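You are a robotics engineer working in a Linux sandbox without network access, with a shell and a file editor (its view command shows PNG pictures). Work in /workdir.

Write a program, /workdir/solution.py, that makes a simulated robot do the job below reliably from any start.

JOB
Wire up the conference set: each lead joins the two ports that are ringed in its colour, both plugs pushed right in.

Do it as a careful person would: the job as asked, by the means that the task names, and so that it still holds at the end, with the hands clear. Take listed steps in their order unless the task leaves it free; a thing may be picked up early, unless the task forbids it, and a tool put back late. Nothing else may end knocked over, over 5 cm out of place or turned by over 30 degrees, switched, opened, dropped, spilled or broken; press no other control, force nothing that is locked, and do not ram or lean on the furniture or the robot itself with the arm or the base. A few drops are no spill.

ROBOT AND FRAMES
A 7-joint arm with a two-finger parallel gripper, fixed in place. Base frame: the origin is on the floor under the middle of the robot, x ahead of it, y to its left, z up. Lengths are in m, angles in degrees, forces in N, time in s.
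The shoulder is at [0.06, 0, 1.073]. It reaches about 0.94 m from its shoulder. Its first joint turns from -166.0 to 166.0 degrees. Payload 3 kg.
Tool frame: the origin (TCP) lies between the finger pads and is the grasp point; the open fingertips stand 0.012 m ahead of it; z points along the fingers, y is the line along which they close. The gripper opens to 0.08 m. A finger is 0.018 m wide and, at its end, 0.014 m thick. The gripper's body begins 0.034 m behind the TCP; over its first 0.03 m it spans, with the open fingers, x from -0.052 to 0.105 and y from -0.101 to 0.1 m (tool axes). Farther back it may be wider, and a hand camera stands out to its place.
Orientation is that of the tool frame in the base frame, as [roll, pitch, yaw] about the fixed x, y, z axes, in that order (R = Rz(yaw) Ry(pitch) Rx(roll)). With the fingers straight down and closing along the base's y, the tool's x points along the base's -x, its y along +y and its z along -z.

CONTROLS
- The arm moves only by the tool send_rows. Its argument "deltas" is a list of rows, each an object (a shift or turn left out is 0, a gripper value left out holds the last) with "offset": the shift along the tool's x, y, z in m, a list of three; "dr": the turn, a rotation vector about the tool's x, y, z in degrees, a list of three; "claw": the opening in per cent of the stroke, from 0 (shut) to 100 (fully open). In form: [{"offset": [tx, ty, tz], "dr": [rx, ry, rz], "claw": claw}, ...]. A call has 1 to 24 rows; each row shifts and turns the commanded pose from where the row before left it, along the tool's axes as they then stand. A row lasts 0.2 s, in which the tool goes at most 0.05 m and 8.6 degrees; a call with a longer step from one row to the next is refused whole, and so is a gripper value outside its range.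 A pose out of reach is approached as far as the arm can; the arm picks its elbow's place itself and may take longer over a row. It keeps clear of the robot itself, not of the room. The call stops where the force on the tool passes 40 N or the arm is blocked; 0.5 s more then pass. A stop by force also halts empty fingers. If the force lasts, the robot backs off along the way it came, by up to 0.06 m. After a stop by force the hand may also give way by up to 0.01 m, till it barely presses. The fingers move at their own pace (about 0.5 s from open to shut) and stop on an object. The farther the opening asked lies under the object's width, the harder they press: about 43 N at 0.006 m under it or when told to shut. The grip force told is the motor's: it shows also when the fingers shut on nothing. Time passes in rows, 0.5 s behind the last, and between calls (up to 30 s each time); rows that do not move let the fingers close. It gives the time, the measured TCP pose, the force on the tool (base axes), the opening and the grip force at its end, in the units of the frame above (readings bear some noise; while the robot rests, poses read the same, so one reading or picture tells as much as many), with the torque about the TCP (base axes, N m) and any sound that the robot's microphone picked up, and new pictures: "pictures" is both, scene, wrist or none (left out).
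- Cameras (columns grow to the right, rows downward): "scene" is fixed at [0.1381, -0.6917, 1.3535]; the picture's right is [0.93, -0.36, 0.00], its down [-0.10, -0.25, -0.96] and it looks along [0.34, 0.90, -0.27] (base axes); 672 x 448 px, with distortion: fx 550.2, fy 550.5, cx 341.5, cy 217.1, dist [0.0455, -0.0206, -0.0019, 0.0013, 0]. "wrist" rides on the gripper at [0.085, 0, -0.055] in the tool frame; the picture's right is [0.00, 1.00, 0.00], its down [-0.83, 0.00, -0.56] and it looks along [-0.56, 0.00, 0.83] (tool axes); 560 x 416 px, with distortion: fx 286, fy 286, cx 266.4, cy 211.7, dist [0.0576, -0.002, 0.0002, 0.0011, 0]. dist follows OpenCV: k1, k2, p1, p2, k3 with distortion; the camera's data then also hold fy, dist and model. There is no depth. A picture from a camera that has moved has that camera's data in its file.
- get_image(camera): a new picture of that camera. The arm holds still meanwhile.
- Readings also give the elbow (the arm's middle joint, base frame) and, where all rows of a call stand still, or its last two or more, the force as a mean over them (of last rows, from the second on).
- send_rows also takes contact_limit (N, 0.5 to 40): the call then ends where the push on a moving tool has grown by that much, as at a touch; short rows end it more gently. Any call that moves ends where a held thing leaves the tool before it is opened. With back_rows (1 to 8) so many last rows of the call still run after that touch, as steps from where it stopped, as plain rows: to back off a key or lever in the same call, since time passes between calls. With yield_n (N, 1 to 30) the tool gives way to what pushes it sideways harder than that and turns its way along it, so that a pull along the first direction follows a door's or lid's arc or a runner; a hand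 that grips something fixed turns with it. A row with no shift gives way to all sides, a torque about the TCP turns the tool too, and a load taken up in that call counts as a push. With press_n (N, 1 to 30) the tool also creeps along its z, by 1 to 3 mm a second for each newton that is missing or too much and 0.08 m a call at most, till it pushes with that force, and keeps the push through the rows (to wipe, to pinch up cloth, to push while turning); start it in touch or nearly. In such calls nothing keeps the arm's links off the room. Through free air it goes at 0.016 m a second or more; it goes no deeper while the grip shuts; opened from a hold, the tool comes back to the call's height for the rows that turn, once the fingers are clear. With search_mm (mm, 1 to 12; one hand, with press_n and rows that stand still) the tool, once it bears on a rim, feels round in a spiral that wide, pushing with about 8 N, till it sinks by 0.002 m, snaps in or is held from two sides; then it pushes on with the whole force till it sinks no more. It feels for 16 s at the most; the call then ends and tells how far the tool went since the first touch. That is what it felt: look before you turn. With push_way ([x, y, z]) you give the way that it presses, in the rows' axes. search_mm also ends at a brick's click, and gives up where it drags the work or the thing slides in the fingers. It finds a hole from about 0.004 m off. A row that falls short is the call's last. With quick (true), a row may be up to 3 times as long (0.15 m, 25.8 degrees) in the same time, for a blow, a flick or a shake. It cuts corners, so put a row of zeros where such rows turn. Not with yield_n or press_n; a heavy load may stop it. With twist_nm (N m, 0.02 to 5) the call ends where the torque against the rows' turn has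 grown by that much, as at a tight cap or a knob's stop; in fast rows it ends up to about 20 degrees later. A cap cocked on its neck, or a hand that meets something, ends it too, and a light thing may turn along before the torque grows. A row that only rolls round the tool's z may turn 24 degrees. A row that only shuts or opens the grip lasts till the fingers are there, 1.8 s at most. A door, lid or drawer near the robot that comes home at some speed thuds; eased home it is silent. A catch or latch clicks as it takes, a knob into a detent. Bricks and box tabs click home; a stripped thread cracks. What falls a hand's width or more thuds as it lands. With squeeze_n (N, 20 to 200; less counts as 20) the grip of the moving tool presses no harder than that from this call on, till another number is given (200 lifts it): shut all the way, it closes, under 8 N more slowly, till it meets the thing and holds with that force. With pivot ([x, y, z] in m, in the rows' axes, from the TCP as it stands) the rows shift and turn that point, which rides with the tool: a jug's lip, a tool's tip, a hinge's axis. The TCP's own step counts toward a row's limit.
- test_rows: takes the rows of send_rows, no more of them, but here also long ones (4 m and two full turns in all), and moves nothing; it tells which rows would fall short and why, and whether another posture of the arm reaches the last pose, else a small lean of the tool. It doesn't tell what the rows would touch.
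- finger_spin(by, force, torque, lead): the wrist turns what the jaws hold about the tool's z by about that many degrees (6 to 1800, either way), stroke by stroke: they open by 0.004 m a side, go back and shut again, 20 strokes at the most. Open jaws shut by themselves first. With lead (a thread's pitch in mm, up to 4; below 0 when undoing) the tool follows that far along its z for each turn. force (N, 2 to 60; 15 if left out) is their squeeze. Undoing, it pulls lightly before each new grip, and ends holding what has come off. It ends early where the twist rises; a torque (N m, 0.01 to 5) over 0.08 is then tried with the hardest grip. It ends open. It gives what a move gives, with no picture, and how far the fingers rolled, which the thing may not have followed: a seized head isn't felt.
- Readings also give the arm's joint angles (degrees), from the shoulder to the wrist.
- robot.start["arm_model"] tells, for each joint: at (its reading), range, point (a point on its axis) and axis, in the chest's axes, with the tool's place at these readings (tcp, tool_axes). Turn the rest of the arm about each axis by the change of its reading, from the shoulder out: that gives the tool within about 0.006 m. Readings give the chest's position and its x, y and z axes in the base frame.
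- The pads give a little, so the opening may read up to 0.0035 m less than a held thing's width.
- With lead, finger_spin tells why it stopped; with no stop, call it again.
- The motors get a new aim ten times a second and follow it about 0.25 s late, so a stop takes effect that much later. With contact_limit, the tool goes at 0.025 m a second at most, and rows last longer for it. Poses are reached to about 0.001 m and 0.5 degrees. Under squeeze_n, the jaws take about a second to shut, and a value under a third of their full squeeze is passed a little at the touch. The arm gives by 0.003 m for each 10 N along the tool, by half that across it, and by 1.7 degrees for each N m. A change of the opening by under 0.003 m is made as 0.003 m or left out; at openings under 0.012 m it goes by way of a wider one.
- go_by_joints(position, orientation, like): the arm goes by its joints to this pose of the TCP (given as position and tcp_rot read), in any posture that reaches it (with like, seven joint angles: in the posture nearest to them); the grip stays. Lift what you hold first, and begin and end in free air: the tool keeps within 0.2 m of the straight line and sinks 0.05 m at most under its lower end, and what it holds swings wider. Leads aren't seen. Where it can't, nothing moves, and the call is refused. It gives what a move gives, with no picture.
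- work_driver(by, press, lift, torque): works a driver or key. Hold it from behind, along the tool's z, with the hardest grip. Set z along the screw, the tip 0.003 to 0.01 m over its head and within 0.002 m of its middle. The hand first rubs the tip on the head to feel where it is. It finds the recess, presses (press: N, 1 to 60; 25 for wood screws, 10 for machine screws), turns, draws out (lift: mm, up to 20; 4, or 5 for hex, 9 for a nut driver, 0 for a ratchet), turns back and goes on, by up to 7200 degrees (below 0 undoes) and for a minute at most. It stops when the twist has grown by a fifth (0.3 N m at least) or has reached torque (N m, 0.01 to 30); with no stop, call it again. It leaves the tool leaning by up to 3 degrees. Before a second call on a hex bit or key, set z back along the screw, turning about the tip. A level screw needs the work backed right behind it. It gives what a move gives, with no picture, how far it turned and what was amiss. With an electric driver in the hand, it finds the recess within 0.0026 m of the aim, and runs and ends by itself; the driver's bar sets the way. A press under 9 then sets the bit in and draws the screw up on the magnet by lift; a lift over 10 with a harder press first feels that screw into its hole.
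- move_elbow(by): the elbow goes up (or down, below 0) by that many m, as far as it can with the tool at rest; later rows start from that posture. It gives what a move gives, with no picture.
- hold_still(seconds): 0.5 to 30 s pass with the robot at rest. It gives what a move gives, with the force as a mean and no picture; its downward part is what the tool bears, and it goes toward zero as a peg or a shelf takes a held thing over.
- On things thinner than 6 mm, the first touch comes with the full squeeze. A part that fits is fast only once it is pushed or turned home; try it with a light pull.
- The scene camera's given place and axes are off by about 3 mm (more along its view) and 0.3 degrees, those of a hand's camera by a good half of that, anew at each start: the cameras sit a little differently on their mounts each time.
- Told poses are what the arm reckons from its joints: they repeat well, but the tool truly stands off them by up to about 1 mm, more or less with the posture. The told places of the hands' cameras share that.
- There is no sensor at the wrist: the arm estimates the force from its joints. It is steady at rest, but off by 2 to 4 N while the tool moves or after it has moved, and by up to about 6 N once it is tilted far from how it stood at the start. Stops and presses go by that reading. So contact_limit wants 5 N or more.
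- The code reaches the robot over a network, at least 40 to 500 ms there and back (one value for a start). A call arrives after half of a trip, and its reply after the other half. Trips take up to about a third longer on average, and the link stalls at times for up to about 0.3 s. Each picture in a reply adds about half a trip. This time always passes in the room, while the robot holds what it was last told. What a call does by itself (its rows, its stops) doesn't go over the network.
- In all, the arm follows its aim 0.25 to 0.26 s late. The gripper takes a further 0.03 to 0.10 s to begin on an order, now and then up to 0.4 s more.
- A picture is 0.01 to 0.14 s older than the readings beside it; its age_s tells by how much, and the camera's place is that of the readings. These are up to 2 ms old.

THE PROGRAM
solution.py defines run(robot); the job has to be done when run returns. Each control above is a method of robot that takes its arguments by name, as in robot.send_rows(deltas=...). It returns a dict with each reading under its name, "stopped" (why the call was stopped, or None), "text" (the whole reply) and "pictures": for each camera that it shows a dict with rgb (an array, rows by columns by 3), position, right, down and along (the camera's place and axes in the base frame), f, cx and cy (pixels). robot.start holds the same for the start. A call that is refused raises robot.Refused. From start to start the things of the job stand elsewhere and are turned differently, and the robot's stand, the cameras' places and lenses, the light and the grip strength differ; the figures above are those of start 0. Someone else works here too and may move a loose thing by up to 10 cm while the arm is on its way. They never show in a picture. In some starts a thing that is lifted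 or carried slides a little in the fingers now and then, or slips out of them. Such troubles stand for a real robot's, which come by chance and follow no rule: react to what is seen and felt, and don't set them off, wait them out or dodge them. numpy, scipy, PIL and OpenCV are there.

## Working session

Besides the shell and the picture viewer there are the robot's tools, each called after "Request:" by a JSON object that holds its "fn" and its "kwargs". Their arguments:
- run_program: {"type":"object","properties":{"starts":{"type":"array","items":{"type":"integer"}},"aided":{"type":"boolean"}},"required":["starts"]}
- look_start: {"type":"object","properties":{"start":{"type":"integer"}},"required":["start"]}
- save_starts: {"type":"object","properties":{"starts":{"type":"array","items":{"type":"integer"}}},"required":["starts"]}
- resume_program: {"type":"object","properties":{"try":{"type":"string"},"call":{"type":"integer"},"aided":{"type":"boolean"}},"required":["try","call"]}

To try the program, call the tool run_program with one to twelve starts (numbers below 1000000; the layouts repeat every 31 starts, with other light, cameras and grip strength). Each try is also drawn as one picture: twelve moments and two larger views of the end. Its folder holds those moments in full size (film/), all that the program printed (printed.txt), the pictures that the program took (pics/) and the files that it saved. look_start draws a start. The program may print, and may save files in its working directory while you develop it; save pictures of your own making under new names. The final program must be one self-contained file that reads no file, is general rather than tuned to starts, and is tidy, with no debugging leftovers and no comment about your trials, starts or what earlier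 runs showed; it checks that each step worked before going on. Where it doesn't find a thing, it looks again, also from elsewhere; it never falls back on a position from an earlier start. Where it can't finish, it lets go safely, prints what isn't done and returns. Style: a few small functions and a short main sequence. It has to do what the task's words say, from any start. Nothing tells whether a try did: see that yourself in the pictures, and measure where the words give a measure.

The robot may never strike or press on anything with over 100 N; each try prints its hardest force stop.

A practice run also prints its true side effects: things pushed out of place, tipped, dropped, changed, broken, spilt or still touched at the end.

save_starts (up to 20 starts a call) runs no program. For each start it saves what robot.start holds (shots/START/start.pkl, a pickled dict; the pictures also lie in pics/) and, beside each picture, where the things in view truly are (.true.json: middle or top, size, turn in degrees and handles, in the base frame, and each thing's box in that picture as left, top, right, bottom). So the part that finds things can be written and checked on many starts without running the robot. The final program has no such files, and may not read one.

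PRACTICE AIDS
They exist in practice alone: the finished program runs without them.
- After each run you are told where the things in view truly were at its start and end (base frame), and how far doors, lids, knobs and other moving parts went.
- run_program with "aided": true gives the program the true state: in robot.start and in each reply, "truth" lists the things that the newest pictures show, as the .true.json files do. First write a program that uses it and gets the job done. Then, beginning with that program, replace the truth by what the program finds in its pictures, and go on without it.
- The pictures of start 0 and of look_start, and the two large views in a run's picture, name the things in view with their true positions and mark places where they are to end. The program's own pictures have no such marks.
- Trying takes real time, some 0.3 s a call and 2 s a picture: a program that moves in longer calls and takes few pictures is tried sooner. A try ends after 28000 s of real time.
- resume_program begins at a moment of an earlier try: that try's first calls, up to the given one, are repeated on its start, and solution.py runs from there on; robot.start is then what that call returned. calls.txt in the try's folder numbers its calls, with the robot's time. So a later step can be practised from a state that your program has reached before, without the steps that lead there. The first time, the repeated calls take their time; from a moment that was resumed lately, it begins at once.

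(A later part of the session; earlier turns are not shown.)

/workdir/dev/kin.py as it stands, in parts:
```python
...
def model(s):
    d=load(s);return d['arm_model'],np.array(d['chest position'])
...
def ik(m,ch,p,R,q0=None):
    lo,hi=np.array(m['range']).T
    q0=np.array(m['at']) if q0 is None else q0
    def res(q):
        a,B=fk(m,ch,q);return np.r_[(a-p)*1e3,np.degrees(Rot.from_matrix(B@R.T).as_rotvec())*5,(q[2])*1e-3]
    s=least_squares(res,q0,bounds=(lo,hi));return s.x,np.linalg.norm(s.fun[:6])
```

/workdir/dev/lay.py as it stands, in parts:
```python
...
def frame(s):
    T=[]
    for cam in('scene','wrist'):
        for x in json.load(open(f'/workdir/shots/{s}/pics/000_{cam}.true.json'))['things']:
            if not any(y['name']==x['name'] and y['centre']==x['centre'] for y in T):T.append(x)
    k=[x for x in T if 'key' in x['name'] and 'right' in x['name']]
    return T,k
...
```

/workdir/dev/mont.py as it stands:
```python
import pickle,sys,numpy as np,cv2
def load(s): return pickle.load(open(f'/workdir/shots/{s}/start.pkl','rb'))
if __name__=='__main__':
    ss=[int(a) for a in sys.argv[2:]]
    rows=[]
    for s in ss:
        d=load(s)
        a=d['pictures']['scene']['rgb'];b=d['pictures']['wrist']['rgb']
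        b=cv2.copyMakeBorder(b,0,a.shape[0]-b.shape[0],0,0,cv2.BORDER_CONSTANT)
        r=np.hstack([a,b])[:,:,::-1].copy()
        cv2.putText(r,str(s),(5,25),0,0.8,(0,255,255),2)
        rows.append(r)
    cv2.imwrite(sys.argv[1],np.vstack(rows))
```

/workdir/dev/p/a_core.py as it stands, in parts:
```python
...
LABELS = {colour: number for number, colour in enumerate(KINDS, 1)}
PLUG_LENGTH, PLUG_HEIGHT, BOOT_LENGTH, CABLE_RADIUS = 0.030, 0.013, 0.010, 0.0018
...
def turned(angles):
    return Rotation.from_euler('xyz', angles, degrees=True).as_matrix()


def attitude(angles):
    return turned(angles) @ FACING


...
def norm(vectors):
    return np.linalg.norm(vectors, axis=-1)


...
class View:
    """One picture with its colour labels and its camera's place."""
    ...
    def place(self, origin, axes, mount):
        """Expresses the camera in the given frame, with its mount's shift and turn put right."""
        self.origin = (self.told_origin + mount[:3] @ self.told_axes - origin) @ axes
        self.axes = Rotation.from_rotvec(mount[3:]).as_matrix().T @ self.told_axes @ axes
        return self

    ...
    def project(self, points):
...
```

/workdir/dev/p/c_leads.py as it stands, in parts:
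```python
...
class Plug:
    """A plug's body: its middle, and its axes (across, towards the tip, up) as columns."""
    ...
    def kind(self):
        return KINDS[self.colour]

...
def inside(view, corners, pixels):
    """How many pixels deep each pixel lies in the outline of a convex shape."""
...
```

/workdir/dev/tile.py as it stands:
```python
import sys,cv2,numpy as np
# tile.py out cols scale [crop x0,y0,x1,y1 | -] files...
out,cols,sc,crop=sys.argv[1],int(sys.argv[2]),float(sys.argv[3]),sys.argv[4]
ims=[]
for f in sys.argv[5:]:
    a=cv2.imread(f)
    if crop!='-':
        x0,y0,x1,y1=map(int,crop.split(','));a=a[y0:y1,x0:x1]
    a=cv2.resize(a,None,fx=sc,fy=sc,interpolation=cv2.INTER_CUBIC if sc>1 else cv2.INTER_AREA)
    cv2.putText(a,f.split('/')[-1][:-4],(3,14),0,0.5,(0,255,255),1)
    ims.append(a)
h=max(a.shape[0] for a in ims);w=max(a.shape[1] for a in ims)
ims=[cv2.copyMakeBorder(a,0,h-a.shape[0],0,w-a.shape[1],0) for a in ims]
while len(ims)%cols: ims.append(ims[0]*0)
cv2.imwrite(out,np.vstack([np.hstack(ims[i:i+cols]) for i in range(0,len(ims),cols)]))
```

View /workdir/runs/011_start0/film.png

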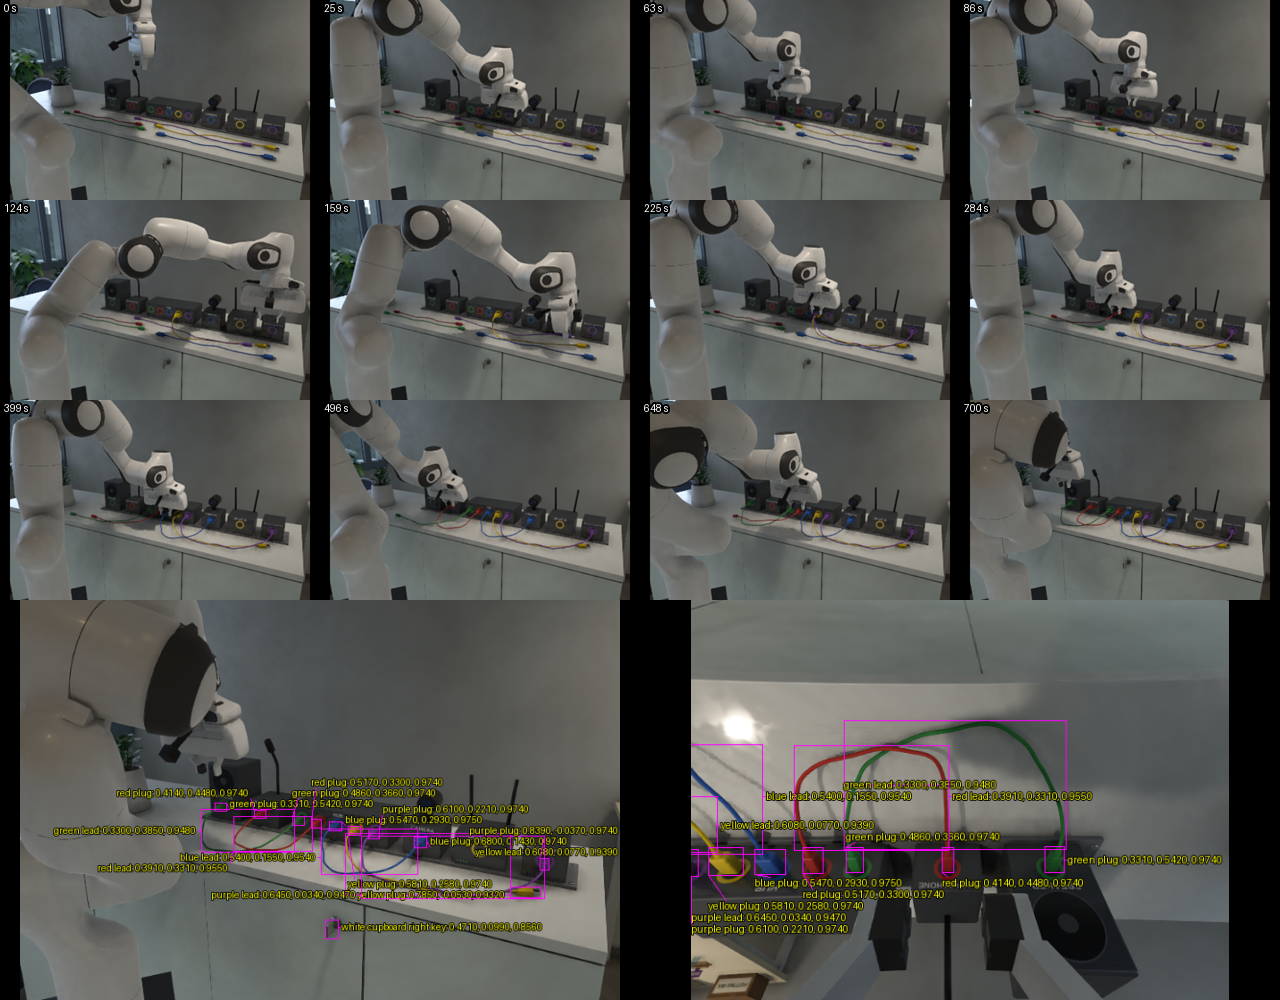

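```bash
cd /workdir; cat > dev/lg.sh <<'E'
#!/bin/sh
# compact log view
sed -e 's/stopped in row \([0-9]*\): the force on the tool changed.*/STOP\1/' -e 's/stopped in row \([0-9]*\): it sank.*/SANK/' -e "s/{'contact_limit': \([0-9]*\)}/cl\1/" -e "s/{'press_n': 12, 'search_mm': 5}/search/" -e 's/np.float64//g' -e 's/TRUE-est/T-e/' "$1" | cut -c1-200
E
sh dev/lg.sh runs/011_start4/log.txt | grep -v "cl\(12\|8\|15\) " | grep -v "^    fit" | grep -v "nominal pitch.*sample.*XX"
```

```text
frame [0.72  0.134 0.926] [0.0 0.0 -48.5] mount (0.6 1.7 1.4) [0.0 -0.0 0.0] # 54
g(-413.9 0.0 48.2)[27.0 0.0] r(-288.9 0.0 48.0)[22.0 0.0] g(-180.0 0.0 48.2)[10.0 0.0] r(-132.2 0.0 48.2)[10.0 0.0] b(-83.7 -0.0 48.0)[10.0 0.0] y(-36.2 -0.0 47.7)[10.0 0.0] p(12.1 -0.1 47.9)[10.0 0.0
== connect the yellow port of the hub (2.5,) #54 t73
  found #68 (-97.3 -100.8 6.5) [0.0 0.0 89.1] T-e (0.1 -0.2 -0.5) pitch 0 yaw 90
  grasp cost 0.43 open 31 at (-92.3 -101.6 17.9) [10.0 -4.0 89.1]
    held nominal T-e (0.1 0.2 0.5) pitch 0 yaw 90 nominal pitch -0.0 sample 1
  pick_up True op 18.1 plan 0
    held nominal T-e (0.2 0.2 0.4) pitch 0 yaw 1 nominal pitch -0.0 sample 2
  start tip (0.1 -3.3 -0.1) [0.2 -0.2 -0.2]
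     #85 cl7 (-35.4 -29.4 59.4) F [1.5 -2.2 -1.0] op 17.9  STOP12
     #86 cl22 (-35.4 -29.2 59.6) F [1.5 -4.7 -0.1] op 17.9  STOP8
  push_in False tip (0.9 3.1 0.0) 
    held nominal T-e (-0.4 0.1 0.1) pitch 0 yaw 1 nominal pitch 0.1 sample 3
     #91 cl7 (-92.9 -100.7 21.1) F [0.7 0.5 -0.6] op 17.9   
== result the yellow port of the hub False
== connect the purple port of its device (2.5,) #93 t141
  found #99 (288.8 -77.5 6.5) [0.0 0.0 -93.9] T-e (1.5 -0.4 -0.5) pitch 0 yaw -94
  grasp None
  nudge cost 0.61 hook tilt 20 at (284.8 -60.8 19.4) by (0.0 -48.1 0.0) plan 1
     #105 cl7 (285.2 -60.8 19.8) F [0.6 -0.2 0.5] op 0.0   
  found #113 (281.1 -123.3 6.5) [0.0 0.0 -99.0] T-e (0.6 -0.5 -0.5) pitch 0 yaw -100
  grasp cost 0.39 open 25 at (271.7 -121.8 19.3) [27.0 0.0 -99.0]
    held nominal T-e (0.7 -0.3 0.5) pitch 0 yaw -99 nominal pitch 0.0 sample 4
  pick_up True op 12.0 plan 2
    held nominal T-e (0.3 1.0 0.3) pitch -1 yaw -0 nominal pitch 0.5 sample 5
  start tip (0.2 -2.9 -0.4) [-0.0 -28.4 0.3]
     #130 cl7 (350.1 -31.1 58.9) F [0.2 -0.3 1.4] op 12.0  STOP13
     #131 cl22 (350.4 -25.2 59.1) F [-2.1 -1.3 3.3] op 12.0 snap STOP14
  push_in True tip (0.3 8.9 0.4) snap
== result the purple port of its device True
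== connect the purple port of the hub (2.5,) #134 t211
  found #142 (-96.1 -64.1 6.5) [0.0 0.0 78.1] T-e (0.8 0.2 -0.5) pitch 0 yaw 79
  grasp None
  nudge cost 3.18 hook tilt 20 at (-92.1 -45.8 19.4) by (-15.0 -79.2 0.0) plan 3
     #148 cl7 (-91.6 -46.3 18.0) F [-0.9 1.4 1.3] op 0.0   
  found #156 (-94.6 -138.7 6.5) [0.0 0.0 98.8] T-e (0.3 0.4 -0.5) pitch 0 yaw 99
  grasp None
  nudge cost 1.90 drag tilt 0 at (-94.6 -134.7 25.0) by (-33.0 18.3 0.0) plan 4
     #159 cl7 (-94.4 -134.9 24.9) F [0.0 -0.4 0.9] op 0.0   
     #160 {'press_n': 6} (-126.1 -116.4 24.7) F [3.1 -1.2 5.0] op 0.0   
  found #167 (-103.2 -122.6 6.5) [0.0 0.0 92.6] T-e (0.2 0.2 -0.5) pitch 0 yaw 94
  grasp cost 1.60 open 18 at (-98.8 -122.4 14.9) [10.0 0.0 92.6]
  pick_up False op 17.9 plan 5
  found #181 (-103.1 -122.6 6.5) [0.0 0.0 92.6] T-e (0.1 0.2 -0.5) pitch 0 yaw 94
  grasp cost 1.64 open 18 at (-98.6 -122.4 14.9) [10.0 0.0 92.6]
  pick_up False op 17.9 plan 6
== result the purple port of the hub False
== connect the red port of the hub (2.5,) #189 t302
  found #203 (-241.6 -96.6 6.5) [0.0 0.0 -92.3] T-e (1.8 0.0 -0.5) pitch 0 yaw -93
  grasp None
  nudge cost 0.34 hook tilt 20 at (-245.6 -80.3 19.4) by (0.0 -28.7 0.0) plan 7
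     #209 cl7 (-245.8 -80.0 19.4) F [-0.3 0.6 0.2] op 0.0   
  found #217 (-244.5 -124.7 6.5) [0.0 0.0 -100.2] T-e (0.8 -0.2 -0.5) pitch 0 yaw -100
  grasp cost 0.09 open 25 at (-248.9 -124.0 14.9) [10.0 0.0 -100.2]
    held nominal T-e (1.4 -0.3 0.5) pitch 0 yaw -100 nominal pitch -0.0 sample 6
  pick_up True op 12.0 plan 8
    held nominal T-e (-0.4 0.7 -0.2) pitch 0 yaw -0 nominal pitch 0.0 sample 7
  start tip (-0.3 -2.9 0.6) [0.2 -0.3 0.0]
     #234 cl7 (-131.9 -29.7 56.3) F [-0.3 -2.0 -1.5] op 12.0  STOP12
     #235 cl22 (-131.9 -23.1 56.5) F [1.1 -2.2 -0.1] op 12.0  STOP15
  push_in False tip (0.4 9.8 -0.3) 
    held nominal T-e (0.0 0.6 0.5) pitch 0 yaw -0 nominal pitch -0.0 sample 8
     #240 cl7 (-248.0 -124.4 18.2) F [-0.0 -0.8 1.1] op 12.0   
== result the red port of the hub False
== connect the green port of the hub (2.5,) #242 t392
  found #248 (-180.6 -161.9 6.5) [0.0 0.0 -84.2] T-e (1.4 0.6 -0.5) pitch 0 yaw -84
  grasp cost 0.09 open 25 at (-185.0 -162.3 14.9) [10.0 0.0 -84.2]
    held nominal T-e (1.4 0.7 0.5) pitch 0 yaw -84 nominal pitch 0.0 sample 9
  pick_up True op 12.0 plan 9
    held nominal T-e (0.2 0.9 -0.4) pitch 0 yaw -0 nominal pitch -0.1 sample 10
  start tip (-0.1 -3.2 0.3) [0.2 -0.1 -0.1]
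     #259 cl7 (-179.8 -27.9 56.4) F [-1.7 -5.3 -2.7] op 12.0   
     #260 cl22 (-179.7 -19.8 56.3) F [-0.9 -7.6 -0.2] op 12.0 snap STOP16
  push_in True tip (0.3 13.2 -0.3) snap
== result the green port of the hub True
== connect the blue port of its device (2.5,) #263 t432
  found #269 (351.2 -156.5 6.5) [0.0 0.0 -90.0] T-e (1.0 0.2 -0.5) pitch 0 yaw -90
  grasp cost 0.09 open 31 at (338.3 -156.5 16.0) [22.0 0.0 -90.0]
    held nominal T-e (1.1 -0.4 0.5) pitch 0 yaw -90 nominal pitch -0.0 sample 11
  pick_up True op 17.9 plan 10
    held nominal T-e (0.2 1.3 -0.5) pitch 0 yaw -1 nominal pitch -0.0 sample 12
  start tip (-0.4 -2.5 -0.3) [0.2 -0.4 -0.1]
     #286 cl7 (116.0 -35.3 56.9) F [0.8 -2.0 -1.2] op 17.9  STOP11
     #287 search (116.4 -32.5 57.8) F [-2.5 -7.0 -1.6] op 17.9   [0.0021, 0.0018, 0.001]
     #288 cl22 (116.4 -28.5 58.0) F [-0.7 -4.4 -0.1] op 17.9 snap STOP12
  push_in True tip (0.4 8.5 0.8) snap
== result the blue port of its device True
== connect the blue port of the hub (2.5,) #291 t496
  found #299 (-81.9 -171.9 6.5) [0.0 0.0 47.3] T-e (0.6 0.8 -0.5) pitch 0 yaw 48
  grasp cost 0.09 open 31 at (-78.6 -174.9 14.9) [10.0 0.0 47.3]
    held nominal T-e (0.5 0.5 0.5) pitch 0 yaw 47 nominal pitch -0.0 sample 13
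  pick_up True op 17.9 plan 11
    held nominal T-e (-0.5 0.6 0.1) pitch 0 yaw -0 nominal pitch -0.2 sample 14
  start tip (-0.0 -3.0 0.2) [0.5 -0.0 -0.2]
     #314 cl7 (-83.5 -27.2 56.4) F [1.5 -2.1 -1.2] op 17.9  STOP10
     #315 search (-83.1 -26.5 56.7) F [-1.2 -1.2 -0.7] op 17.9  SANK
  push_in False tip (0.4 2.0 -0.3) 
    held nominal T-e (0.5 0.5 -0.1) pitch 0 yaw -0 nominal pitch -0.2 sample 15
     #320 cl7 (-78.4 -174.7 17.9) F [-1.1 -0.6 0.4] op 17.9   
== result the blue port of the hub False
== connect the yellow port of its device (2.5,) #322 t550
  found #328 (342.4 -104.2 6.5) [0.0 0.0 -77.5] T-e (0.4 -0.5 -0.5) pitch 0 yaw -78
  grasp cost 2.09 open 24 at (333.0 -106.9 16.4) [10.0 4.0 -77.5]
  pick_up False op 24.1 plan 12
  found #335 (342.4 -104.3 6.5) [0.0 0.0 -77.7] T-e (0.4 -0.4 -0.5) pitch 0 yaw -78
  grasp cost 2.09 open 24 at (333.1 -107.0 16.4) [10.0 4.0 -77.7]
  pick_up False op 24.1 plan 13
  found #342 (342.2 -104.2 6.5) [0.0 0.0 -77.7] T-e (0.6 -0.4 -0.5) pitch 0 yaw -78
  grasp cost 2.09 open 27 at (332.9 -107.0 16.4) [10.0 4.0 -77.7]
  pick_up False op 27.0 plan 14
  found #349 (342.4 -104.1 6.5) [0.0 0.0 -77.5] T-e (0.4 -0.5 -0.5) pitch 0 yaw -78
  grasp cost 1.94 open 27 at (333.0 -106.9 16.4) [10.0 4.0 -77.5]
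  pick_up False op 27.0 plan 15
== result the yellow port of its device False
== connect the red port of its device (2.5,) #350 t596
  found #360 (-528.9 -69.9 6.5) [0.0 0.0 44.4] T-e (0.3 0.7 -0.5) pitch 0 yaw 45
  grasp cost 0.34 open 25 at (-522.9 -77.2 17.5) [22.0 -4.0 44.4]
    held nominal T-e (-0.3 0.0 0.5) pitch 0 yaw 45 nominal pitch 0.0 sample 16
  pick_up True op 12.1 plan 16
    held nominal T-e (-0.1 -0.2 -0.3) pitch 0 yaw 1 nominal pitch 0.1 sample 17
  start tip (0.6 -2.9 -0.0) [0.0 -0.3 -0.1]
     #377 cl7 (-288.2 -32.9 59.2) F [0.4 -3.0 -1.3] op 12.1   
     #378 cl22 (-288.5 -23.2 59.7) F [0.9 -3.9 -2.1] op 12.1 snap STOP16
  push_in True tip (0.6 14.5 -0.2) snap
== result the red port of its device True
== connect the green port of its device (2.5,) #381 t646
  found #387 (-510.1 -152.5 6.5) [0.0 0.0 74.1] T-e (-0.1 0.2 -0.5) pitch 0 yaw 75
  grasp cost 0.09 open 25 at (-495.7 -156.6 16.3) [27.0 0.0 74.1]
    held nominal T-e (-0.2 0.6 0.5) pitch 0 yaw 74 nominal pitch -0.0 sample 18
  pick_up True op 12.0 plan 17
    held nominal T-e (0.2 0.5 0.5) pitch 0 yaw 1 nominal pitch 0.1 sample 19
  start tip (-0.5 -2.8 0.1) [-0.3 0.1 0.2]
     #404 cl7 (-413.8 -40.0 58.3) F [0.5 -4.2 0.0] op 12.0   
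     #405 cl22 (-413.8 -30.2 58.4) F [1.7 -4.1 1.0] op 12.0 snap STOP17
  push_in True tip (0.2 14.5 -0.2) snap
== result the green port of its device True
== connect the yellow port of the hub (4,) #408 t690
  found #414 (-119.5 -139.7 6.5) [0.0 0.0 82.5] T-e (0.5 0.4 -0.5) pitch 0 yaw 83
  grasp None
  nudge cost 1.64 drag tilt 0 at (-119.5 -139.7 25.0) by (-33.0 0.0 0.0) plan 18
     #420 cl7 (-119.3 -139.3 24.8) F [-0.9 -0.6 0.3] op 0.0   
     #421 {'press_n': 6} (-150.8 -138.4 24.7) F [3.2 1.5 6.1] op 0.0   
  found #428 (-141.4 -137.7 6.5) [0.0 0.0 85.9] T-e (0.4 0.6 -0.5) pitch 0 yaw 87
  grasp cost 0.29 open 31 at (-141.9 -137.6 14.9) [10.0 0.0 85.9]
    held nominal T-e (0.6 0.1 0.5) pitch 0 yaw 87 nominal pitch 0.0 sample 20
  pick_up True op 17.9 plan 19
    held nominal T-e (0.4 -0.5 0.3) pitch 0 yaw 1 nominal pitch 0.1 sample 21
  start tip (-0.6 -3.2 -0.4) [0.1 0.1 -0.2]
     #445 cl7 (-35.9 -22.7 56.1) F [-0.9 -3.9 0.7] op 17.9   
     #446 cl22 (-35.9 -13.9 56.3) F [-1.2 -4.2 0.6] op 17.9 snap STOP16
  push_in True tip (0.4 13.6 -0.1) snap
== result the yellow port of the hub True
== connect the purple port of the hub (4,) #449 t759
  found #455 (-103.0 -122.6 6.5) [0.0 0.0 92.5] T-e (-0.0 0.1 -0.5) pitch 0 yaw 94
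  grasp cost 0.13 open 25 at (-98.5 -122.4 14.9) [10.0 0.0 92.5]
    held nominal T-e (0.7 0.3 0.5) pitch 0 yaw 93 nominal pitch -0.0 sample 22
  pick_up True op 12.0 plan 20
    held nominal T-e (0.0 -0.7 0.6) pitch 0 yaw 1 nominal pitch -0.1 sample 23
  start tip (0.3 -3.5 -0.9) [-0.1 0.1 -0.4]
     #472 cl7 (12.4 -25.3 55.3) F [-0.6 -1.1 -0.5] op 12.0  STOP13
     #473 cl22 (12.2 -18.9 55.2) F [-5.7 -21.0 4.9] op 12.0 snap  
  push_in True tip (0.2 10.4 -0.2) snap
== result the purple port of the hub True
== connect the red port of the hub (4,) #476 t803
  found #482 (-166.4 -101.2 6.5) [0.0 0.0 -17.7] T-e (0.4 1.3 -0.5) pitch 0 yaw -17
  grasp cost 0.56 open 18 at (-167.8 -105.4 14.9) [10.0 0.0 -17.7]
    held nominal T-e (0.1 1.1 0.5) pitch 0 yaw -17 nominal pitch -0.0 sample 24
  pick_up True op 12.0 plan 21
    held nominal T-e (-0.1 1.1 0.5) pitch 0 yaw -0 nominal pitch -0.0 sample 25
  start tip (-0.1 -2.9 -0.1) [-0.4 0.3 -0.3]
     #499 cl7 (-131.9 -30.0 57.1) F [0.8 -0.4 -1.6] op 12.0  STOP12
     #500 cl22 (-131.9 -24.4 56.7) F [0.8 -3.6 -0.1] op 12.0  STOP13
  push_in False tip (0.3 8.9 -0.5) 
    held nominal T-e (0.6 1.4 0.4) pitch 0 yaw -0 nominal pitch -0.0 sample 26
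     #505 cl7 (-167.9 -105.4 18.0) F [-1.0 -1.1 0.7] op 12.0   
== result the red port of the hub False
== connect the blue port of the hub (4,) #507 t850
  found #513 (-83.5 -171.2 6.5) [0.0 0.0 48.2] T-e (0.1 0.7 -0.5) pitch 0 yaw 49
  grasp cost 0.09 open 31 at (-80.2 -174.2 14.9) [10.0 0.0 48.2]
    held nominal T-e (-0.1 0.4 0.5) pitch 0 yaw 49 nominal pitch -0.0 sample 27
  pick_up True op 17.9 plan 22
    held nominal T-e (0.1 -0.4 0.6) pitch 0 yaw -0 nominal pitch -0.3 sample 28
  start tip (-0.0 -4.0 0.2) [-0.1 -0.3 0.3]
     #527 cl7 (-83.4 -26.8 56.7) F [-2.3 -1.3 -2.1] op 17.9  STOP13
     #528 search (-83.8 -24.2 57.5) F [-2.1 -7.1 -17.1] op 17.9   [0.0015, 0.0018, 0.0009]
     #529 cl22 (-83.6 -23.0 58.1) F [-1.3 -1.4 -3.1] op 17.9  STOP10
  push_in False tip (0.2 5.2 0.4) 
    held nominal T-e (0.6 -0.4 1.0) pitch 1 yaw 1 nominal pitch -0.1 sample 29
     #534 cl7 (-80.2 -173.9 17.1) F [-0.7 -2.0 0.9] op 17.9   
== result the blue port of the hub False
== connect the yellow port of its device (4,) #536 t914
  found #544 (319.3 -108.2 6.5) [0.0 0.0 -64.9] T-e (0.4 -0.3 -0.5) pitch 0 yaw -65
  grasp cost 5.29 open 31 at (315.3 -110.1 14.9) [10.0 0.0 -64.9]
  nudge cost 0.74 hook tilt 20 at (312.1 -84.7 19.4) by (15.0 -39.8 0.0) plan 23
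     #550 cl7 (312.0 -85.0 20.0) F [-2.1 -1.1 -0.6] op 0.0   
  found #558 (347.9 -138.0 6.5) [0.0 0.0 -86.2] T-e (1.2 0.0 -0.5) pitch 0 yaw -86
  grasp cost 0.58 open 27 at (348.4 -138.0 14.9) [10.0 0.0 -86.2]
  pick_up False op 27.0 plan 24
  found #565 (347.8 -138.2 6.5) [0.0 0.0 -86.4] T-e (1.3 0.2 -0.5) pitch 0 yaw -86
  grasp cost 0.77 open 31 at (348.4 -138.2 14.9) [10.0 0.0 -86.4]
  pick_up False op 30.9 plan 25
  found #572 (347.9 -138.1 6.5) [0.0 0.0 -86.5] T-e (1.2 0.1 -0.5) pitch 0 yaw -86
  grasp cost 0.59 open 31 at (348.4 -138.1 14.9) [10.0 0.0 -86.5]
  pick_up False op 30.9 plan 26
== result the yellow port of its device False
== connect the red port of the hub (8,) #573 t971
  found #579 (-165.7 -101.6 6.5) [0.0 0.0 -13.2] T-e (0.5 1.0 -0.5) pitch 0 yaw -13
  grasp cost 0.29 open 21 at (-166.7 -106.0 14.9) [10.0 0.0 -13.2]
    held nominal T-e (0.6 1.0 0.5) pitch 0 yaw -13 nominal pitch 0.0 sample 30
  pick_up True op 12.0 plan 27
    held nominal T-e (0.3 0.3 0.2) pitch 0 yaw -0 nominal pitch -0.4 sample 31
  start tip (-0.4 -3.2 -0.1) [0.0 0.3 0.3]
     #593 cl7 (-132.0 -30.7 55.8) F [-1.4 0.2 -0.4] op 12.0  STOP13
     #594 cl22 (-131.7 -25.3 55.6) F [-1.2 -4.5 -0.9] op 12.0  STOP14
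  push_in False tip (0.6 9.2 -0.2) 
    held nominal T-e (0.1 1.3 0.0) pitch 0 yaw -0 nominal pitch 0.1 sample 32
     #599 cl7 (-166.7 -105.7 17.7) F [-1.3 0.1 1.2] op 12.0   
== result the red port of the hub False
== connect the blue port of the hub (8,) #601 t1018
  found #607 (-84.8 -171.4 6.5) [0.0 0.0 48.9] T-e (0.7 0.1 -0.5) pitch 0 yaw 50
  grasp cost 0.09 open 31 at (-81.4 -174.3 14.9) [10.0 0.0 48.9]
    held nominal T-e (-0.5 0.1 0.5) pitch 0 yaw 49 nominal pitch 0.0 sample 33
  pick_up True op 17.9 plan 28
    held nominal T-e (0.2 -0.0 0.5) pitch 0 yaw 1 nominal pitch 0.0 sample 34
  start tip (-0.8 -2.6 0.1) [0.0 0.0 -0.2]
     #624 cl7 (-84.6 -28.3 55.6) F [-2.2 -2.6 5.2] op 17.9  STOP6
     #625 search (-84.1 -24.5 55.9) F [13.0 -3.4 -0.6] op 17.9   [0.0013, 0.0012, 0.0001]
     #626 cl22 (-84.3 -23.2 56.0) F [-2.2 -1.3 -0.4] op 17.9  STOP10
  push_in False tip (-0.4 5.1 -0.3) 
    held nominal T-e (0.6 0.2 0.3) pitch 0 yaw -0 nominal pitch 0.0 sample 35
     #631 cl7 (-81.6 -174.8 17.7) F [-0.6 0.7 -1.0] op 17.9   
== result the blue port of the hub False
== connect the yellow port of its device (8,) #633 t1086
  found #639 (347.7 -138.4 6.5) [0.0 0.0 -86.5] T-e (1.4 0.4 -0.5) pitch 0 yaw -86
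  grasp cost 0.78 open 27 at (348.2 -138.4 14.9) [10.0 0.0 -86.5]
  pick_up False op 27.0 plan 29
  found #646 (347.7 -138.1 6.5) [0.0 0.0 -86.4] T-e (1.4 0.1 -0.5) pitch 0 yaw -86
  grasp cost 0.79 open 27 at (348.2 -138.1 14.9) [10.0 0.0 -86.4]
  pick_up False op 27.0 plan 30
CAPPED
END calls 651 real 1261 clock 1112 from 16:52:17
```

```bash
cd /workdir; sh dev/lg.sh runs/011_start4/log.txt | grep -B3 "pick_up False" | grep "fit" ; ls runs/011_start4/ | head -5; head -5 runs/011_start4/calls.txt; cd dev; python3 tile.py ../viz/a.png 4 1 - ../runs/011_start4/plan_00[3456].png ../runs/011_start4/plan_01[28].png ../runs/011_start4/plan_02[34].png
```

```text
    fit #169 d (-0.5 0.3 -0.0) [0.0 0.0 1.1] match 0.92 pitch 0.0 T-e (0.4 0.7 -0.4) pitch 0 yaw 94
    fit #183 d (-0.3 0.3 -0.1) [0.0 0.0 0.6] match 0.91 pitch 0.0 T-e (0.4 0.5 -0.4) pitch 0 yaw 94
calls.txt
film
film.png
frame.pkl
held_001.pkl
1 2.9 s send_rows
2 3.2 s get_image
3 5.7 s send_rows
4 6.0 s get_image
5 8.2 s send_rows
```

View /workdir/viz/a.png

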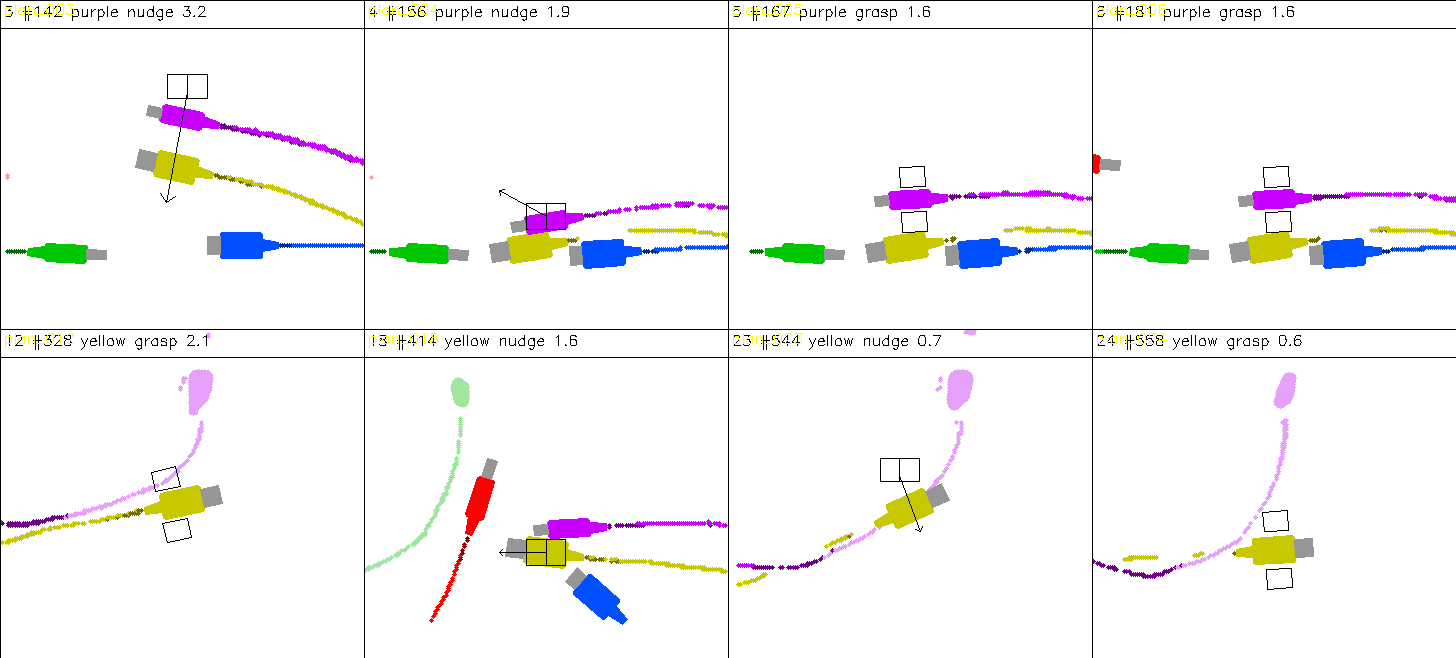

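```bash
cd /workdir; sh dev/lg.sh runs/011_start4/log.txt | grep -A2 "fit #169\|fit #183"; sh dev/lg.sh runs/011_start4/log.txt | grep -B2 -A2 "pick_up False op 2" | head -20; cat dev/kin.py; python3 - <<'E'
import pickle
s=pickle.load(open('/workdir/shots/4/start.pkl','rb'))
print(s['arm_model']);print(s['chest position'],s['joint angles'])
E
sed -n 326,332p runs/011_start4/calls.txt; ls runs/011_start4/pics | wc -l; cat runs/011_start4/pics/$(ls runs/011_start4/pics | sed -n 21p)
```

```text
    fit #169 d (-0.5 0.3 -0.0) [0.0 0.0 1.1] match 0.92 pitch 0.0 T-e (0.4 0.7 -0.4) pitch 0 yaw 94
     #174 cl8 (-96.8 -122.3 25.3) F [-0.3 -0.5 0.8] op 17.9  STOP6
  pick_up False op 17.9 plan 5
--
    fit #183 d (-0.3 0.3 -0.1) [0.0 0.0 0.6] match 0.91 pitch 0.0 T-e (0.4 0.5 -0.4) pitch 0 yaw 94
     #188 cl8 (-97.3 -121.4 25.1) F [0.2 -0.4 -0.3] op 17.9  STOP7
  pick_up False op 17.9 plan 6
  found #328 (342.4 -104.2 6.5) [0.0 0.0 -77.5] T-e (0.4 -0.5 -0.5) pitch 0 yaw -78
  grasp cost 2.09 open 24 at (333.0 -106.9 16.4) [10.0 4.0 -77.5]
  pick_up False op 24.1 plan 12
  found #335 (342.4 -104.3 6.5) [0.0 0.0 -77.7] T-e (0.4 -0.4 -0.5) pitch 0 yaw -78
  grasp cost 2.09 open 24 at (333.1 -107.0 16.4) [10.0 4.0 -77.7]
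  pick_up False op 24.1 plan 13
  found #342 (342.2 -104.2 6.5) [0.0 0.0 -77.7] T-e (0.6 -0.4 -0.5) pitch 0 yaw -78
  grasp cost 2.09 open 27 at (332.9 -107.0 16.4) [10.0 4.0 -77.7]
  pick_up False op 27.0 plan 14
  found #349 (342.4 -104.1 6.5) [0.0 0.0 -77.5] T-e (0.4 -0.5 -0.5) pitch 0 yaw -78
  grasp cost 1.94 open 27 at (333.0 -106.9 16.4) [10.0 4.0 -77.5]
  pick_up False op 27.0 plan 15
== result the yellow port of its device False
== connect the red port of its device (2.5,) #350 t596
--
  found #558 (347.9 -138.0 6.5) [0.0 0.0 -86.2] T-e (1.2 0.0 -0.5) pitch 0 yaw -86
  grasp cost 0.58 open 27 at (348.4 -138.0 14.9) [10.0 0.0 -86.2]
  pick_up False op 27.0 plan 24
  found #565 (347.8 -138.2 6.5) [0.0 0.0 -86.4] T-e (1.3 0.2 -0.5) pitch 0 yaw -86
  grasp cost 0.77 open 31 at (348.4 -138.2 14.9) [10.0 0.0 -86.4]
import numpy as np,pickle
from scipy.spatial.transform import Rotation as Rot
from scipy.optimize import least_squares
from mont import load
def model(s):
    d=load(s);return d['arm_model'],np.array(d['chest position'])
def fk(m,ch,q):
    p=np.array(m['tcp']);R=np.array(m['tool_axes']).T
    for i in range(6,-1,-1):
        Q=Rot.from_rotvec(np.array(m['axis'][i])*np.radians(q[i]-m['at'][i])).as_matrix();c=np.array(m['point'][i])
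        p=c+Q@(p-c);R=Q@R
    return p+ch,R
def ik(m,ch,p,R,q0=None):
    lo,hi=np.array(m['range']).T
    q0=np.array(m['at']) if q0 is None else q0
    def res(q):
        a,B=fk(m,ch,q);return np.r_[(a-p)*1e3,np.degrees(Rot.from_matrix(B@R.T).as_rotvec())*5,(q[2])*1e-3]
    s=least_squares(res,q0,bounds=(lo,hi));return s.x,np.linalg.norm(s.fun[:6])
{'at': [-0.34, -28.73, -0.79, 118.39, -0.36, 90.4, -1.01], 'range': [[-164.0, 164.0], [-99.0, 99.0], [-164.0, 164.0], [6.0, 174.0], [-164.0, 164.0], [-33.0, 179.0], [-209.0, 119.0]], 'point': [[0.06, 0.0, 0.0], [0.06, 0.0, 0.0], [-0.0919, 0.0009, 0.2771], [-0.0195, -0.0007, 0.3168], [0.3639, -0.0081, 0.4015], [0.3639, -0.0081, 0.4015], [0.4518, -0.0097, 0.2944]], 'axis': [[0.0, 0.0, 1.0], [0.0059, 1.0, 0.0], [-0.4806, 0.0028, 0.8769], [0.018, 0.9998, 0.0066], [0.9998, -0.018, 0.0058], [0.018, 0.9998, 0.0004], [-0.0012, 0.0004, -1.0]], 'slides': [False, False, False, False, False, False, False], 'tcp': [0.4516, -0.0096, 0.1944], 'tool_axes': [[-1.0, 0.0003, 0.0012], [0.0003, 1.0, 0.0004], [-0.0012, 0.0004, -1.0]]}
[-0.0001, -0.0, 1.0729] [-0.3, -28.7, -0.8, 118.4, -0.4, 90.4, -1.0]
326 557.1 s get_image
327 559.2 s send_rows
328 559.5 s get_image
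329 562.0 s send_rows
330 564.6 s send_rows
331 564.9 s get_image
332 567.2 s send_rows
376
{"position": [0.7791, -0.2558, 1.0614], "right": [-0.6641, 0.7413, -0.0975], "down": [0.3805, 0.4473, 0.8094], "along": [0.6437, 0.5004, -0.579], "f": 286.0, "cx": 266.4, "cy": 211.7, "fy": 286.0, "dist": [0.0576, -0.002, 0.0002, 0.0011, 0], "model": "radial", "age_s": 0.083}
```

```bash
cd /workdir/dev; cat > t8.py <<'E'
import pickle
exec(''.join(open('/workdir/dev/p/'+f).read() for f in('a_core.py','b_ports.py','c_leads.py','d_act.py')))
from kin import *
d=pickle.load(open('../runs/011_start4/frame.pkl','rb'))
m,ch=model(4)
for p,a in(((333,-107,86),(10,4,-77.5)),((348,-138,85),(10,0,-86)),((271,-121,89),(27,0,-99)),((338,-156,86),(22,0,-90)),((348,-138,85),(22,0,-86)),((348,-138,85),(10,0,0)),((348,-138,85),(10,0,-40))):
    P=d['origin']+d['axes']@np.array(p)/1e3;R=d['axes']@attitude(a)
    q,e=ik(m,ch,P,R);print(p,a,q.round(0),e.round(2))
E
python3 t8.py
```

```text
(333, -107, 86) (10, 4, -77.5) [-13.  54.  -0.  47.  -0.  68.  23.] 0.0
(348, -138, 85) (10, 0, -86) [-14.  55.  -0.  45.  -5.  72.  31.] 0.0
(271, -121, 89) (27, 0, -99) [ -8.  33.  -0.  85. -28.  47.  66.] 0.0
(338, -156, 86) (22, 0, -90) [-14.  40.  -0.  74. -16.  49.  43.] 0.0
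(348, -138, 85) (22, 0, -86) [-14.  44.  -0.  67. -14.  50.  38.] 0.0
(348, -138, 85) (10, 0, 0) [-20.  65.  10.  27.  -0.  83. -58.] 2.86
(348, -138, 85) (10, 0, -40) [-16.  54.   0.  48.   3.  69. -19.] 0.0
```

```bash
cd /workdir; grep -n get_image runs/011_start0/calls.txt | awk '$1+0>282 && $1+0<312' | head -20 | tr '\n' ' '; python3 - <<'E'
import glob,json,pickle,numpy as np
d=pickle.load(open('runs/011_start0/frame.pkl','rb'))
for f in sorted(glob.glob('runs/011_start0/pics/*_wrist.json')):
    n=int(f.split('/')[-1][:3])
    p=(np.array(json.load(open(f))['position'])-d['origin'])@d['axes']
    if p[0]>0.15: print(n,p.round(2),end='; ')
E
```

```text
284:284 420.9 s get_image 286:286 422.9 s get_image 288:288 424.6 s get_image 290:290 427.8 s get_image 292:292 430.1 s get_image 294:294 432.3 s get_image 296:296 434.1 s get_image 298:298 436.8 s get_image 300:300 438.1 s get_image 302:302 440.3 s get_image 304:304 442.1 s get_image 306:306 445.9 s get_image 308:308 448.1 s get_image 310:310 450.3 s get_image 4 [ 0.3  -0.28  0.17]; 7 [ 0.5  -0.28  0.17]; 32 [ 0.27 -0.15  0.12]; 35 [ 0.39 -0.15  0.12]; 40 [ 0.16 -0.19  0.17]; 50 [ 0.18 -0.28  0.17]; 55 [ 0.36 -0.28  0.17]; 106 [ 0.31 -0.28  0.17]; 108 [ 0.25 -0.16  0.19]; 111 [ 0.37 -0.16  0.19]; 123 [ 0.31 -0.28  0.17]; 125 [ 0.24 -0.16  0.19]; 127 [ 0.37 -0.16  0.19]; 130 [ 0.21 -0.12  0.15]; 137 [ 0.22 -0.12  0.06]; 141 [ 0.35 -0.15  0.12]; 208 [ 0.17 -0.28  0.17]; 269 [ 0.38 -0.28  0.17]; 271 [ 0.32 -0.16  0.19]; 273 [ 0.41 -0.16  0.19]; 275 [ 0.27 -0.14  0.12]; 279 [ 0.28 -0.14  0.04]; 325 [ 0.37 -0.28  0.17]; 327 [ 0.31 -0.16  0.19]; 329 [ 0.41 -0.16  0.19]; 331 [ 0.17 -0.28  0.17]; 333 [ 0.36 -0.28  0.17]; 335 [ 0.3  -0.16  0.19]; 337 [ 0.4  -0.16  0.19]; 339 [ 0.36 -0.28  0.17]; 341 [ 0.37 -0.28  0.17]; 343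 [ 0.31 -0.16  0.19]; 345 [ 0.41 -0.16  0.19]; 419 [ 0.18 -0.28  0.17]; 422 [ 0.36 -0.28  0.17]; 424 [ 0.3  -0.16  0.19]; 426 [ 0.4  -0.16  0.19]; 428 [ 0.36 -0.28  0.17]; 430 [ 0.37 -0.28  0.17]; 432 [ 0.31 -0.16  0.19]; 434 [ 0.41 -0.16  0.19]; 478 [ 0.18 -0.28  0.17]; 480 [ 0.36 -0.28  0.17]; 482 [ 0.3  -0.16  0.19]; 484 [ 0.4  -0.16  0.19]; 486 [ 0.36 -0.28  0.17]; 488 [ 0.37 -0.28  0.17]; 490 [ 0.31 -0.16  0.19]; 492 [ 0.41 -0.16  0.19]; 
```

```bash
cd /workdir/dev; python3 tile.py ../viz/a.png 3 1 - ../runs/011_start0/pics/32[579]_wrist.png
```

```text
(no output)
```

View /workdir/viz/a.png

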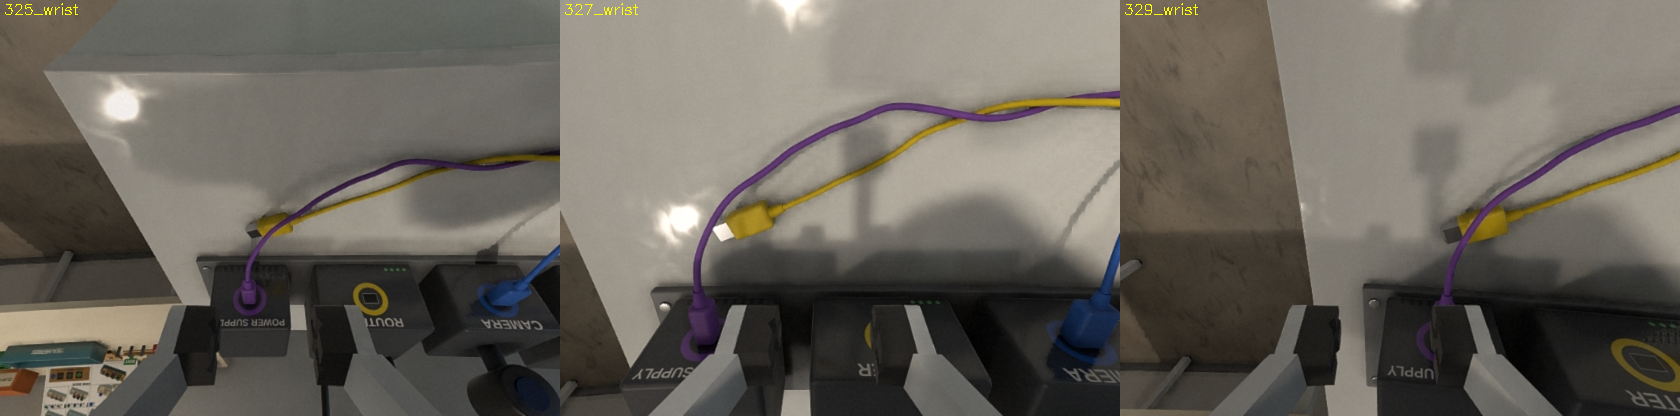

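```bash
cd /workdir/dev; cat > t9.py <<'E'
import sys,pickle,glob,json
exec(''.join(open('/workdir/dev/p/'+f).read() for f in('a_core.py','b_ports.py','c_leads.py','d_act.py')))
def body(plug,r):
    half=np.array([plug.kind.width,PLUG_LENGTH,PLUG_HEIGHT])/2
    signs=np.array(list(itertools.product((-1,1),repeat=3)))
    dirs=np.array([d for d in itertools.product((0,1),repeat=3) if any(d)],float);dirs/=norm(dirs)[:,None]
    pts=np.concatenate([signs*(half-r+r*d) for d in dirs])
    return plug.centre+pts@plug.axes.T
def fit(view,guess,slack,r,grow=0):
    spots=view.project(body(guess,r))
    low=spots.min(0).astype(int)-14;high=spots.max(0).astype(int)+15
    rows,cols=np.mgrid[low[1]:high[1],low[0]:high[0]].reshape(2,-1)
    px=np.c_[cols,rows].astype(float);lab=view.labels[rows,cols]
    own=lab==LABELS[guess.colour]
    mid=view.project(guess.centre)
    top=px[:,1]<mid[1]
    # corridor round own cable
    band=own&(px[:,1]<spots[:,1].min()+25)
    cx=np.median(px[own&(np.abs(px[:,1]-mid[1])<8),0])
    told=((lab==0)|own)&~(top&(np.abs(px[:,0]-cx)<15))
    px,own=px[told],own[told]
    def moved(x):
        x=x*slack
        return Plug(guess.colour,guess.centre+guess.axes@x[:3],guess.axes@turned([x[3],0,x[4]]))
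    def mis(x,s): return np.r_[0.7*(0.5+0.5*np.tanh((inside(view,body(moved(x),r),px)+grow)/s)-own),x]
    x=np.zeros(5)
    for s in(4,1.3): x=least_squares(mis,x,args=(s,),method='lm',ftol=1e-4,xtol=1e-3).x
    return x*slack*[1e3,1e3,1e3,1,1],(mis(x,1.3)**2).sum()
if __name__=='__main__':
  r=float(sys.argv[1])
  for run in sys.argv[2:]:
    for f in sorted(glob.glob(f'../runs/{run}/held_*.pkl')):
        d=pickle.load(open(f,'rb'));v=View(d['pic']).place(d['origin'],d['axes'],d['mount']);h=d['held']
        g=Plug(h['colour'],d['pos']+d['rot']@h['centre'],d['rot']@h['axes'])
        x,m=fit(v,g,np.array([.002,.002,.002,6,.2]),r)
        print(f[-7:-4],h['colour'][0],'T' if d['pos'][2]<.03 else 'air','%.0f'%np.degrees(np.arcsin(h['axes'][2,1])),x[:4].round(1),round(m))
E
python3 t9.py 0.002 011_start0 011_start4
```

```text
001 y T 10 [ -0.6   2.5  -6.2 -22.6] 82
002 y air 10 [-0.1  2.7 -0.5  1.3] 103
003 p T 10 [-0.7  2.4 -0.5 -1.9] 49
004 p air 10 [-0.2  2.7 -1.   0.1] 91
005 p T 10 [-0.3  3.9 -2.2 -4.5] 78
006 p air 10 [ 0.   3.6 -1.1 -1.8] 68
007 r T 10 [-0.7  2.3  0.5 -1.3] 44
008 r air 10 [ 0.1  3.2 -0.3  0.3] 55
009 g T 10 [-0.3  2.5 -1.1 -0.7] 58
010 g air 10 [ 0.   3.4 -2.2  2.2] 77
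011 b T 21 [-0.4  0.1 -2.5 13.9] 85
012 b air 21 [ 0.2  1.9 -0.   0.5] 230
013 b T 10 [-0.   2.  -0.8  0.9] 99
014 b air 10 [-0.3  2.4 -0.6 -0. ] 203
015 r T 22 [ -0.1   5.4  -4.1 -11.1] 44
016 r air 22 [ 0.   5.3 -0.9 -0.3] 126
017 r air 22 [-0.4  5.1 -1.1 -2.5] 112
018 g T 27 [-0.6  9.6 -4.6 -0.4] 107
019 g air 27 [-0.3  6.  -1.2  1.4] 123
020 r T 22 [ 0.9 -0.6 -5.6 -3.6] 50
021 r air 22 [-0.4  4.5 -1.3 -0.9] 148
022 r air 22 [-0.2  4.2 -1.  -0.6] 148
023 r T 22 [-0.6  3.2 -2.1 -9.9] 36
024 r air 22 [-0.2  3.7  0.8 -0.6] 171
001 y T 10 [ -0.9   1.   -5.5 -27.3] 88
002 y air 10 [-0.2  1.7 -0.7 -0.7] 90
003 y air 10 [-0.9  2.2 -0.6 -0.3] 81
004 p T 27 [ 0.2  3.7 -1.7  5.6] 51
005 p air 27 [-0.1  2.2 -1.5  6.5] 123
006 r T 10 [ 0.2  2.5 -0.3 -2.5] 48
007 r air 10 [-0.6  2.8 -0.7 -0.6] 67
008 r air 10 [-0.1  2.9 -0.4 -1. ] 55
009 g T 10 [ 0.3  2.9 -0.3 -2.1] 48
010 g air 10 [-0.2  3.7 -1.5  0.5] 51
011 b T 22 [ 0.2  1.8 -2.2  7.9] 112
012 b air 22 [-0.2  3.5 -1.   0.6] 161
013 b T 10 [-0.5  2.3 -0.6 -1.5] 60
014 b air 10 [-0.4  2.  -0.4 -0.1] 111
015 b air 10 [-0.7  1.6 -0.4 -0.3] 116
016 r T 22 [-0.5  3.9 -1.3  2.3] 127
017 r air 22 [-0.8  2.4 -0.3 -0.9] 142
018 g T 27 [-0.6  6.  -3.  -8.3] 57
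019 g air 27 [-0.7  3.6 -0.4  0.3] 116
020 y T 10 [ -0.4  -0.2  -4.  -26. ] 204
021 y air 10 [-0.2  0.9  0.  -1.5] 100
022 p T 10 [ -0.3   0.5  -4.9 -25.4] 82
023 p air 10 [-0.3  2.3 -1.1  0.4] 91
024 r T 10 [-0.4  2.6 -0.6 -1.9] 58
025 r air 10 [-0.4  3.2 -0.5 -1.9] 50
026 r air 10 [-0.5  3.2 -0.5 -2.1] 48
027 b T 10 [-0.4  1.5 -0.5 -0.9] 59
028 b air 10 [-0.4  1.6 -0.4 -0.9] 126
029 b air 10 [-0.3  1.1 -0.3 -1.2] 106
030 r T 10 [-0.3  3.3 -1.3  0.4] 45
031 r air 10 [-0.5  2.2 -0.4 -1.6] 47
032 r air 10 [-0.3  2.9 -0.9 -1. ] 51
033 b T 10 [-0.6  1.2 -0.2 -1.1] 63
034 b air 10 [ 0.   1.6 -0.4 -0.8] 116
035 b air 10 [-0.3  1.3 -0.6 -0.7] 110
```

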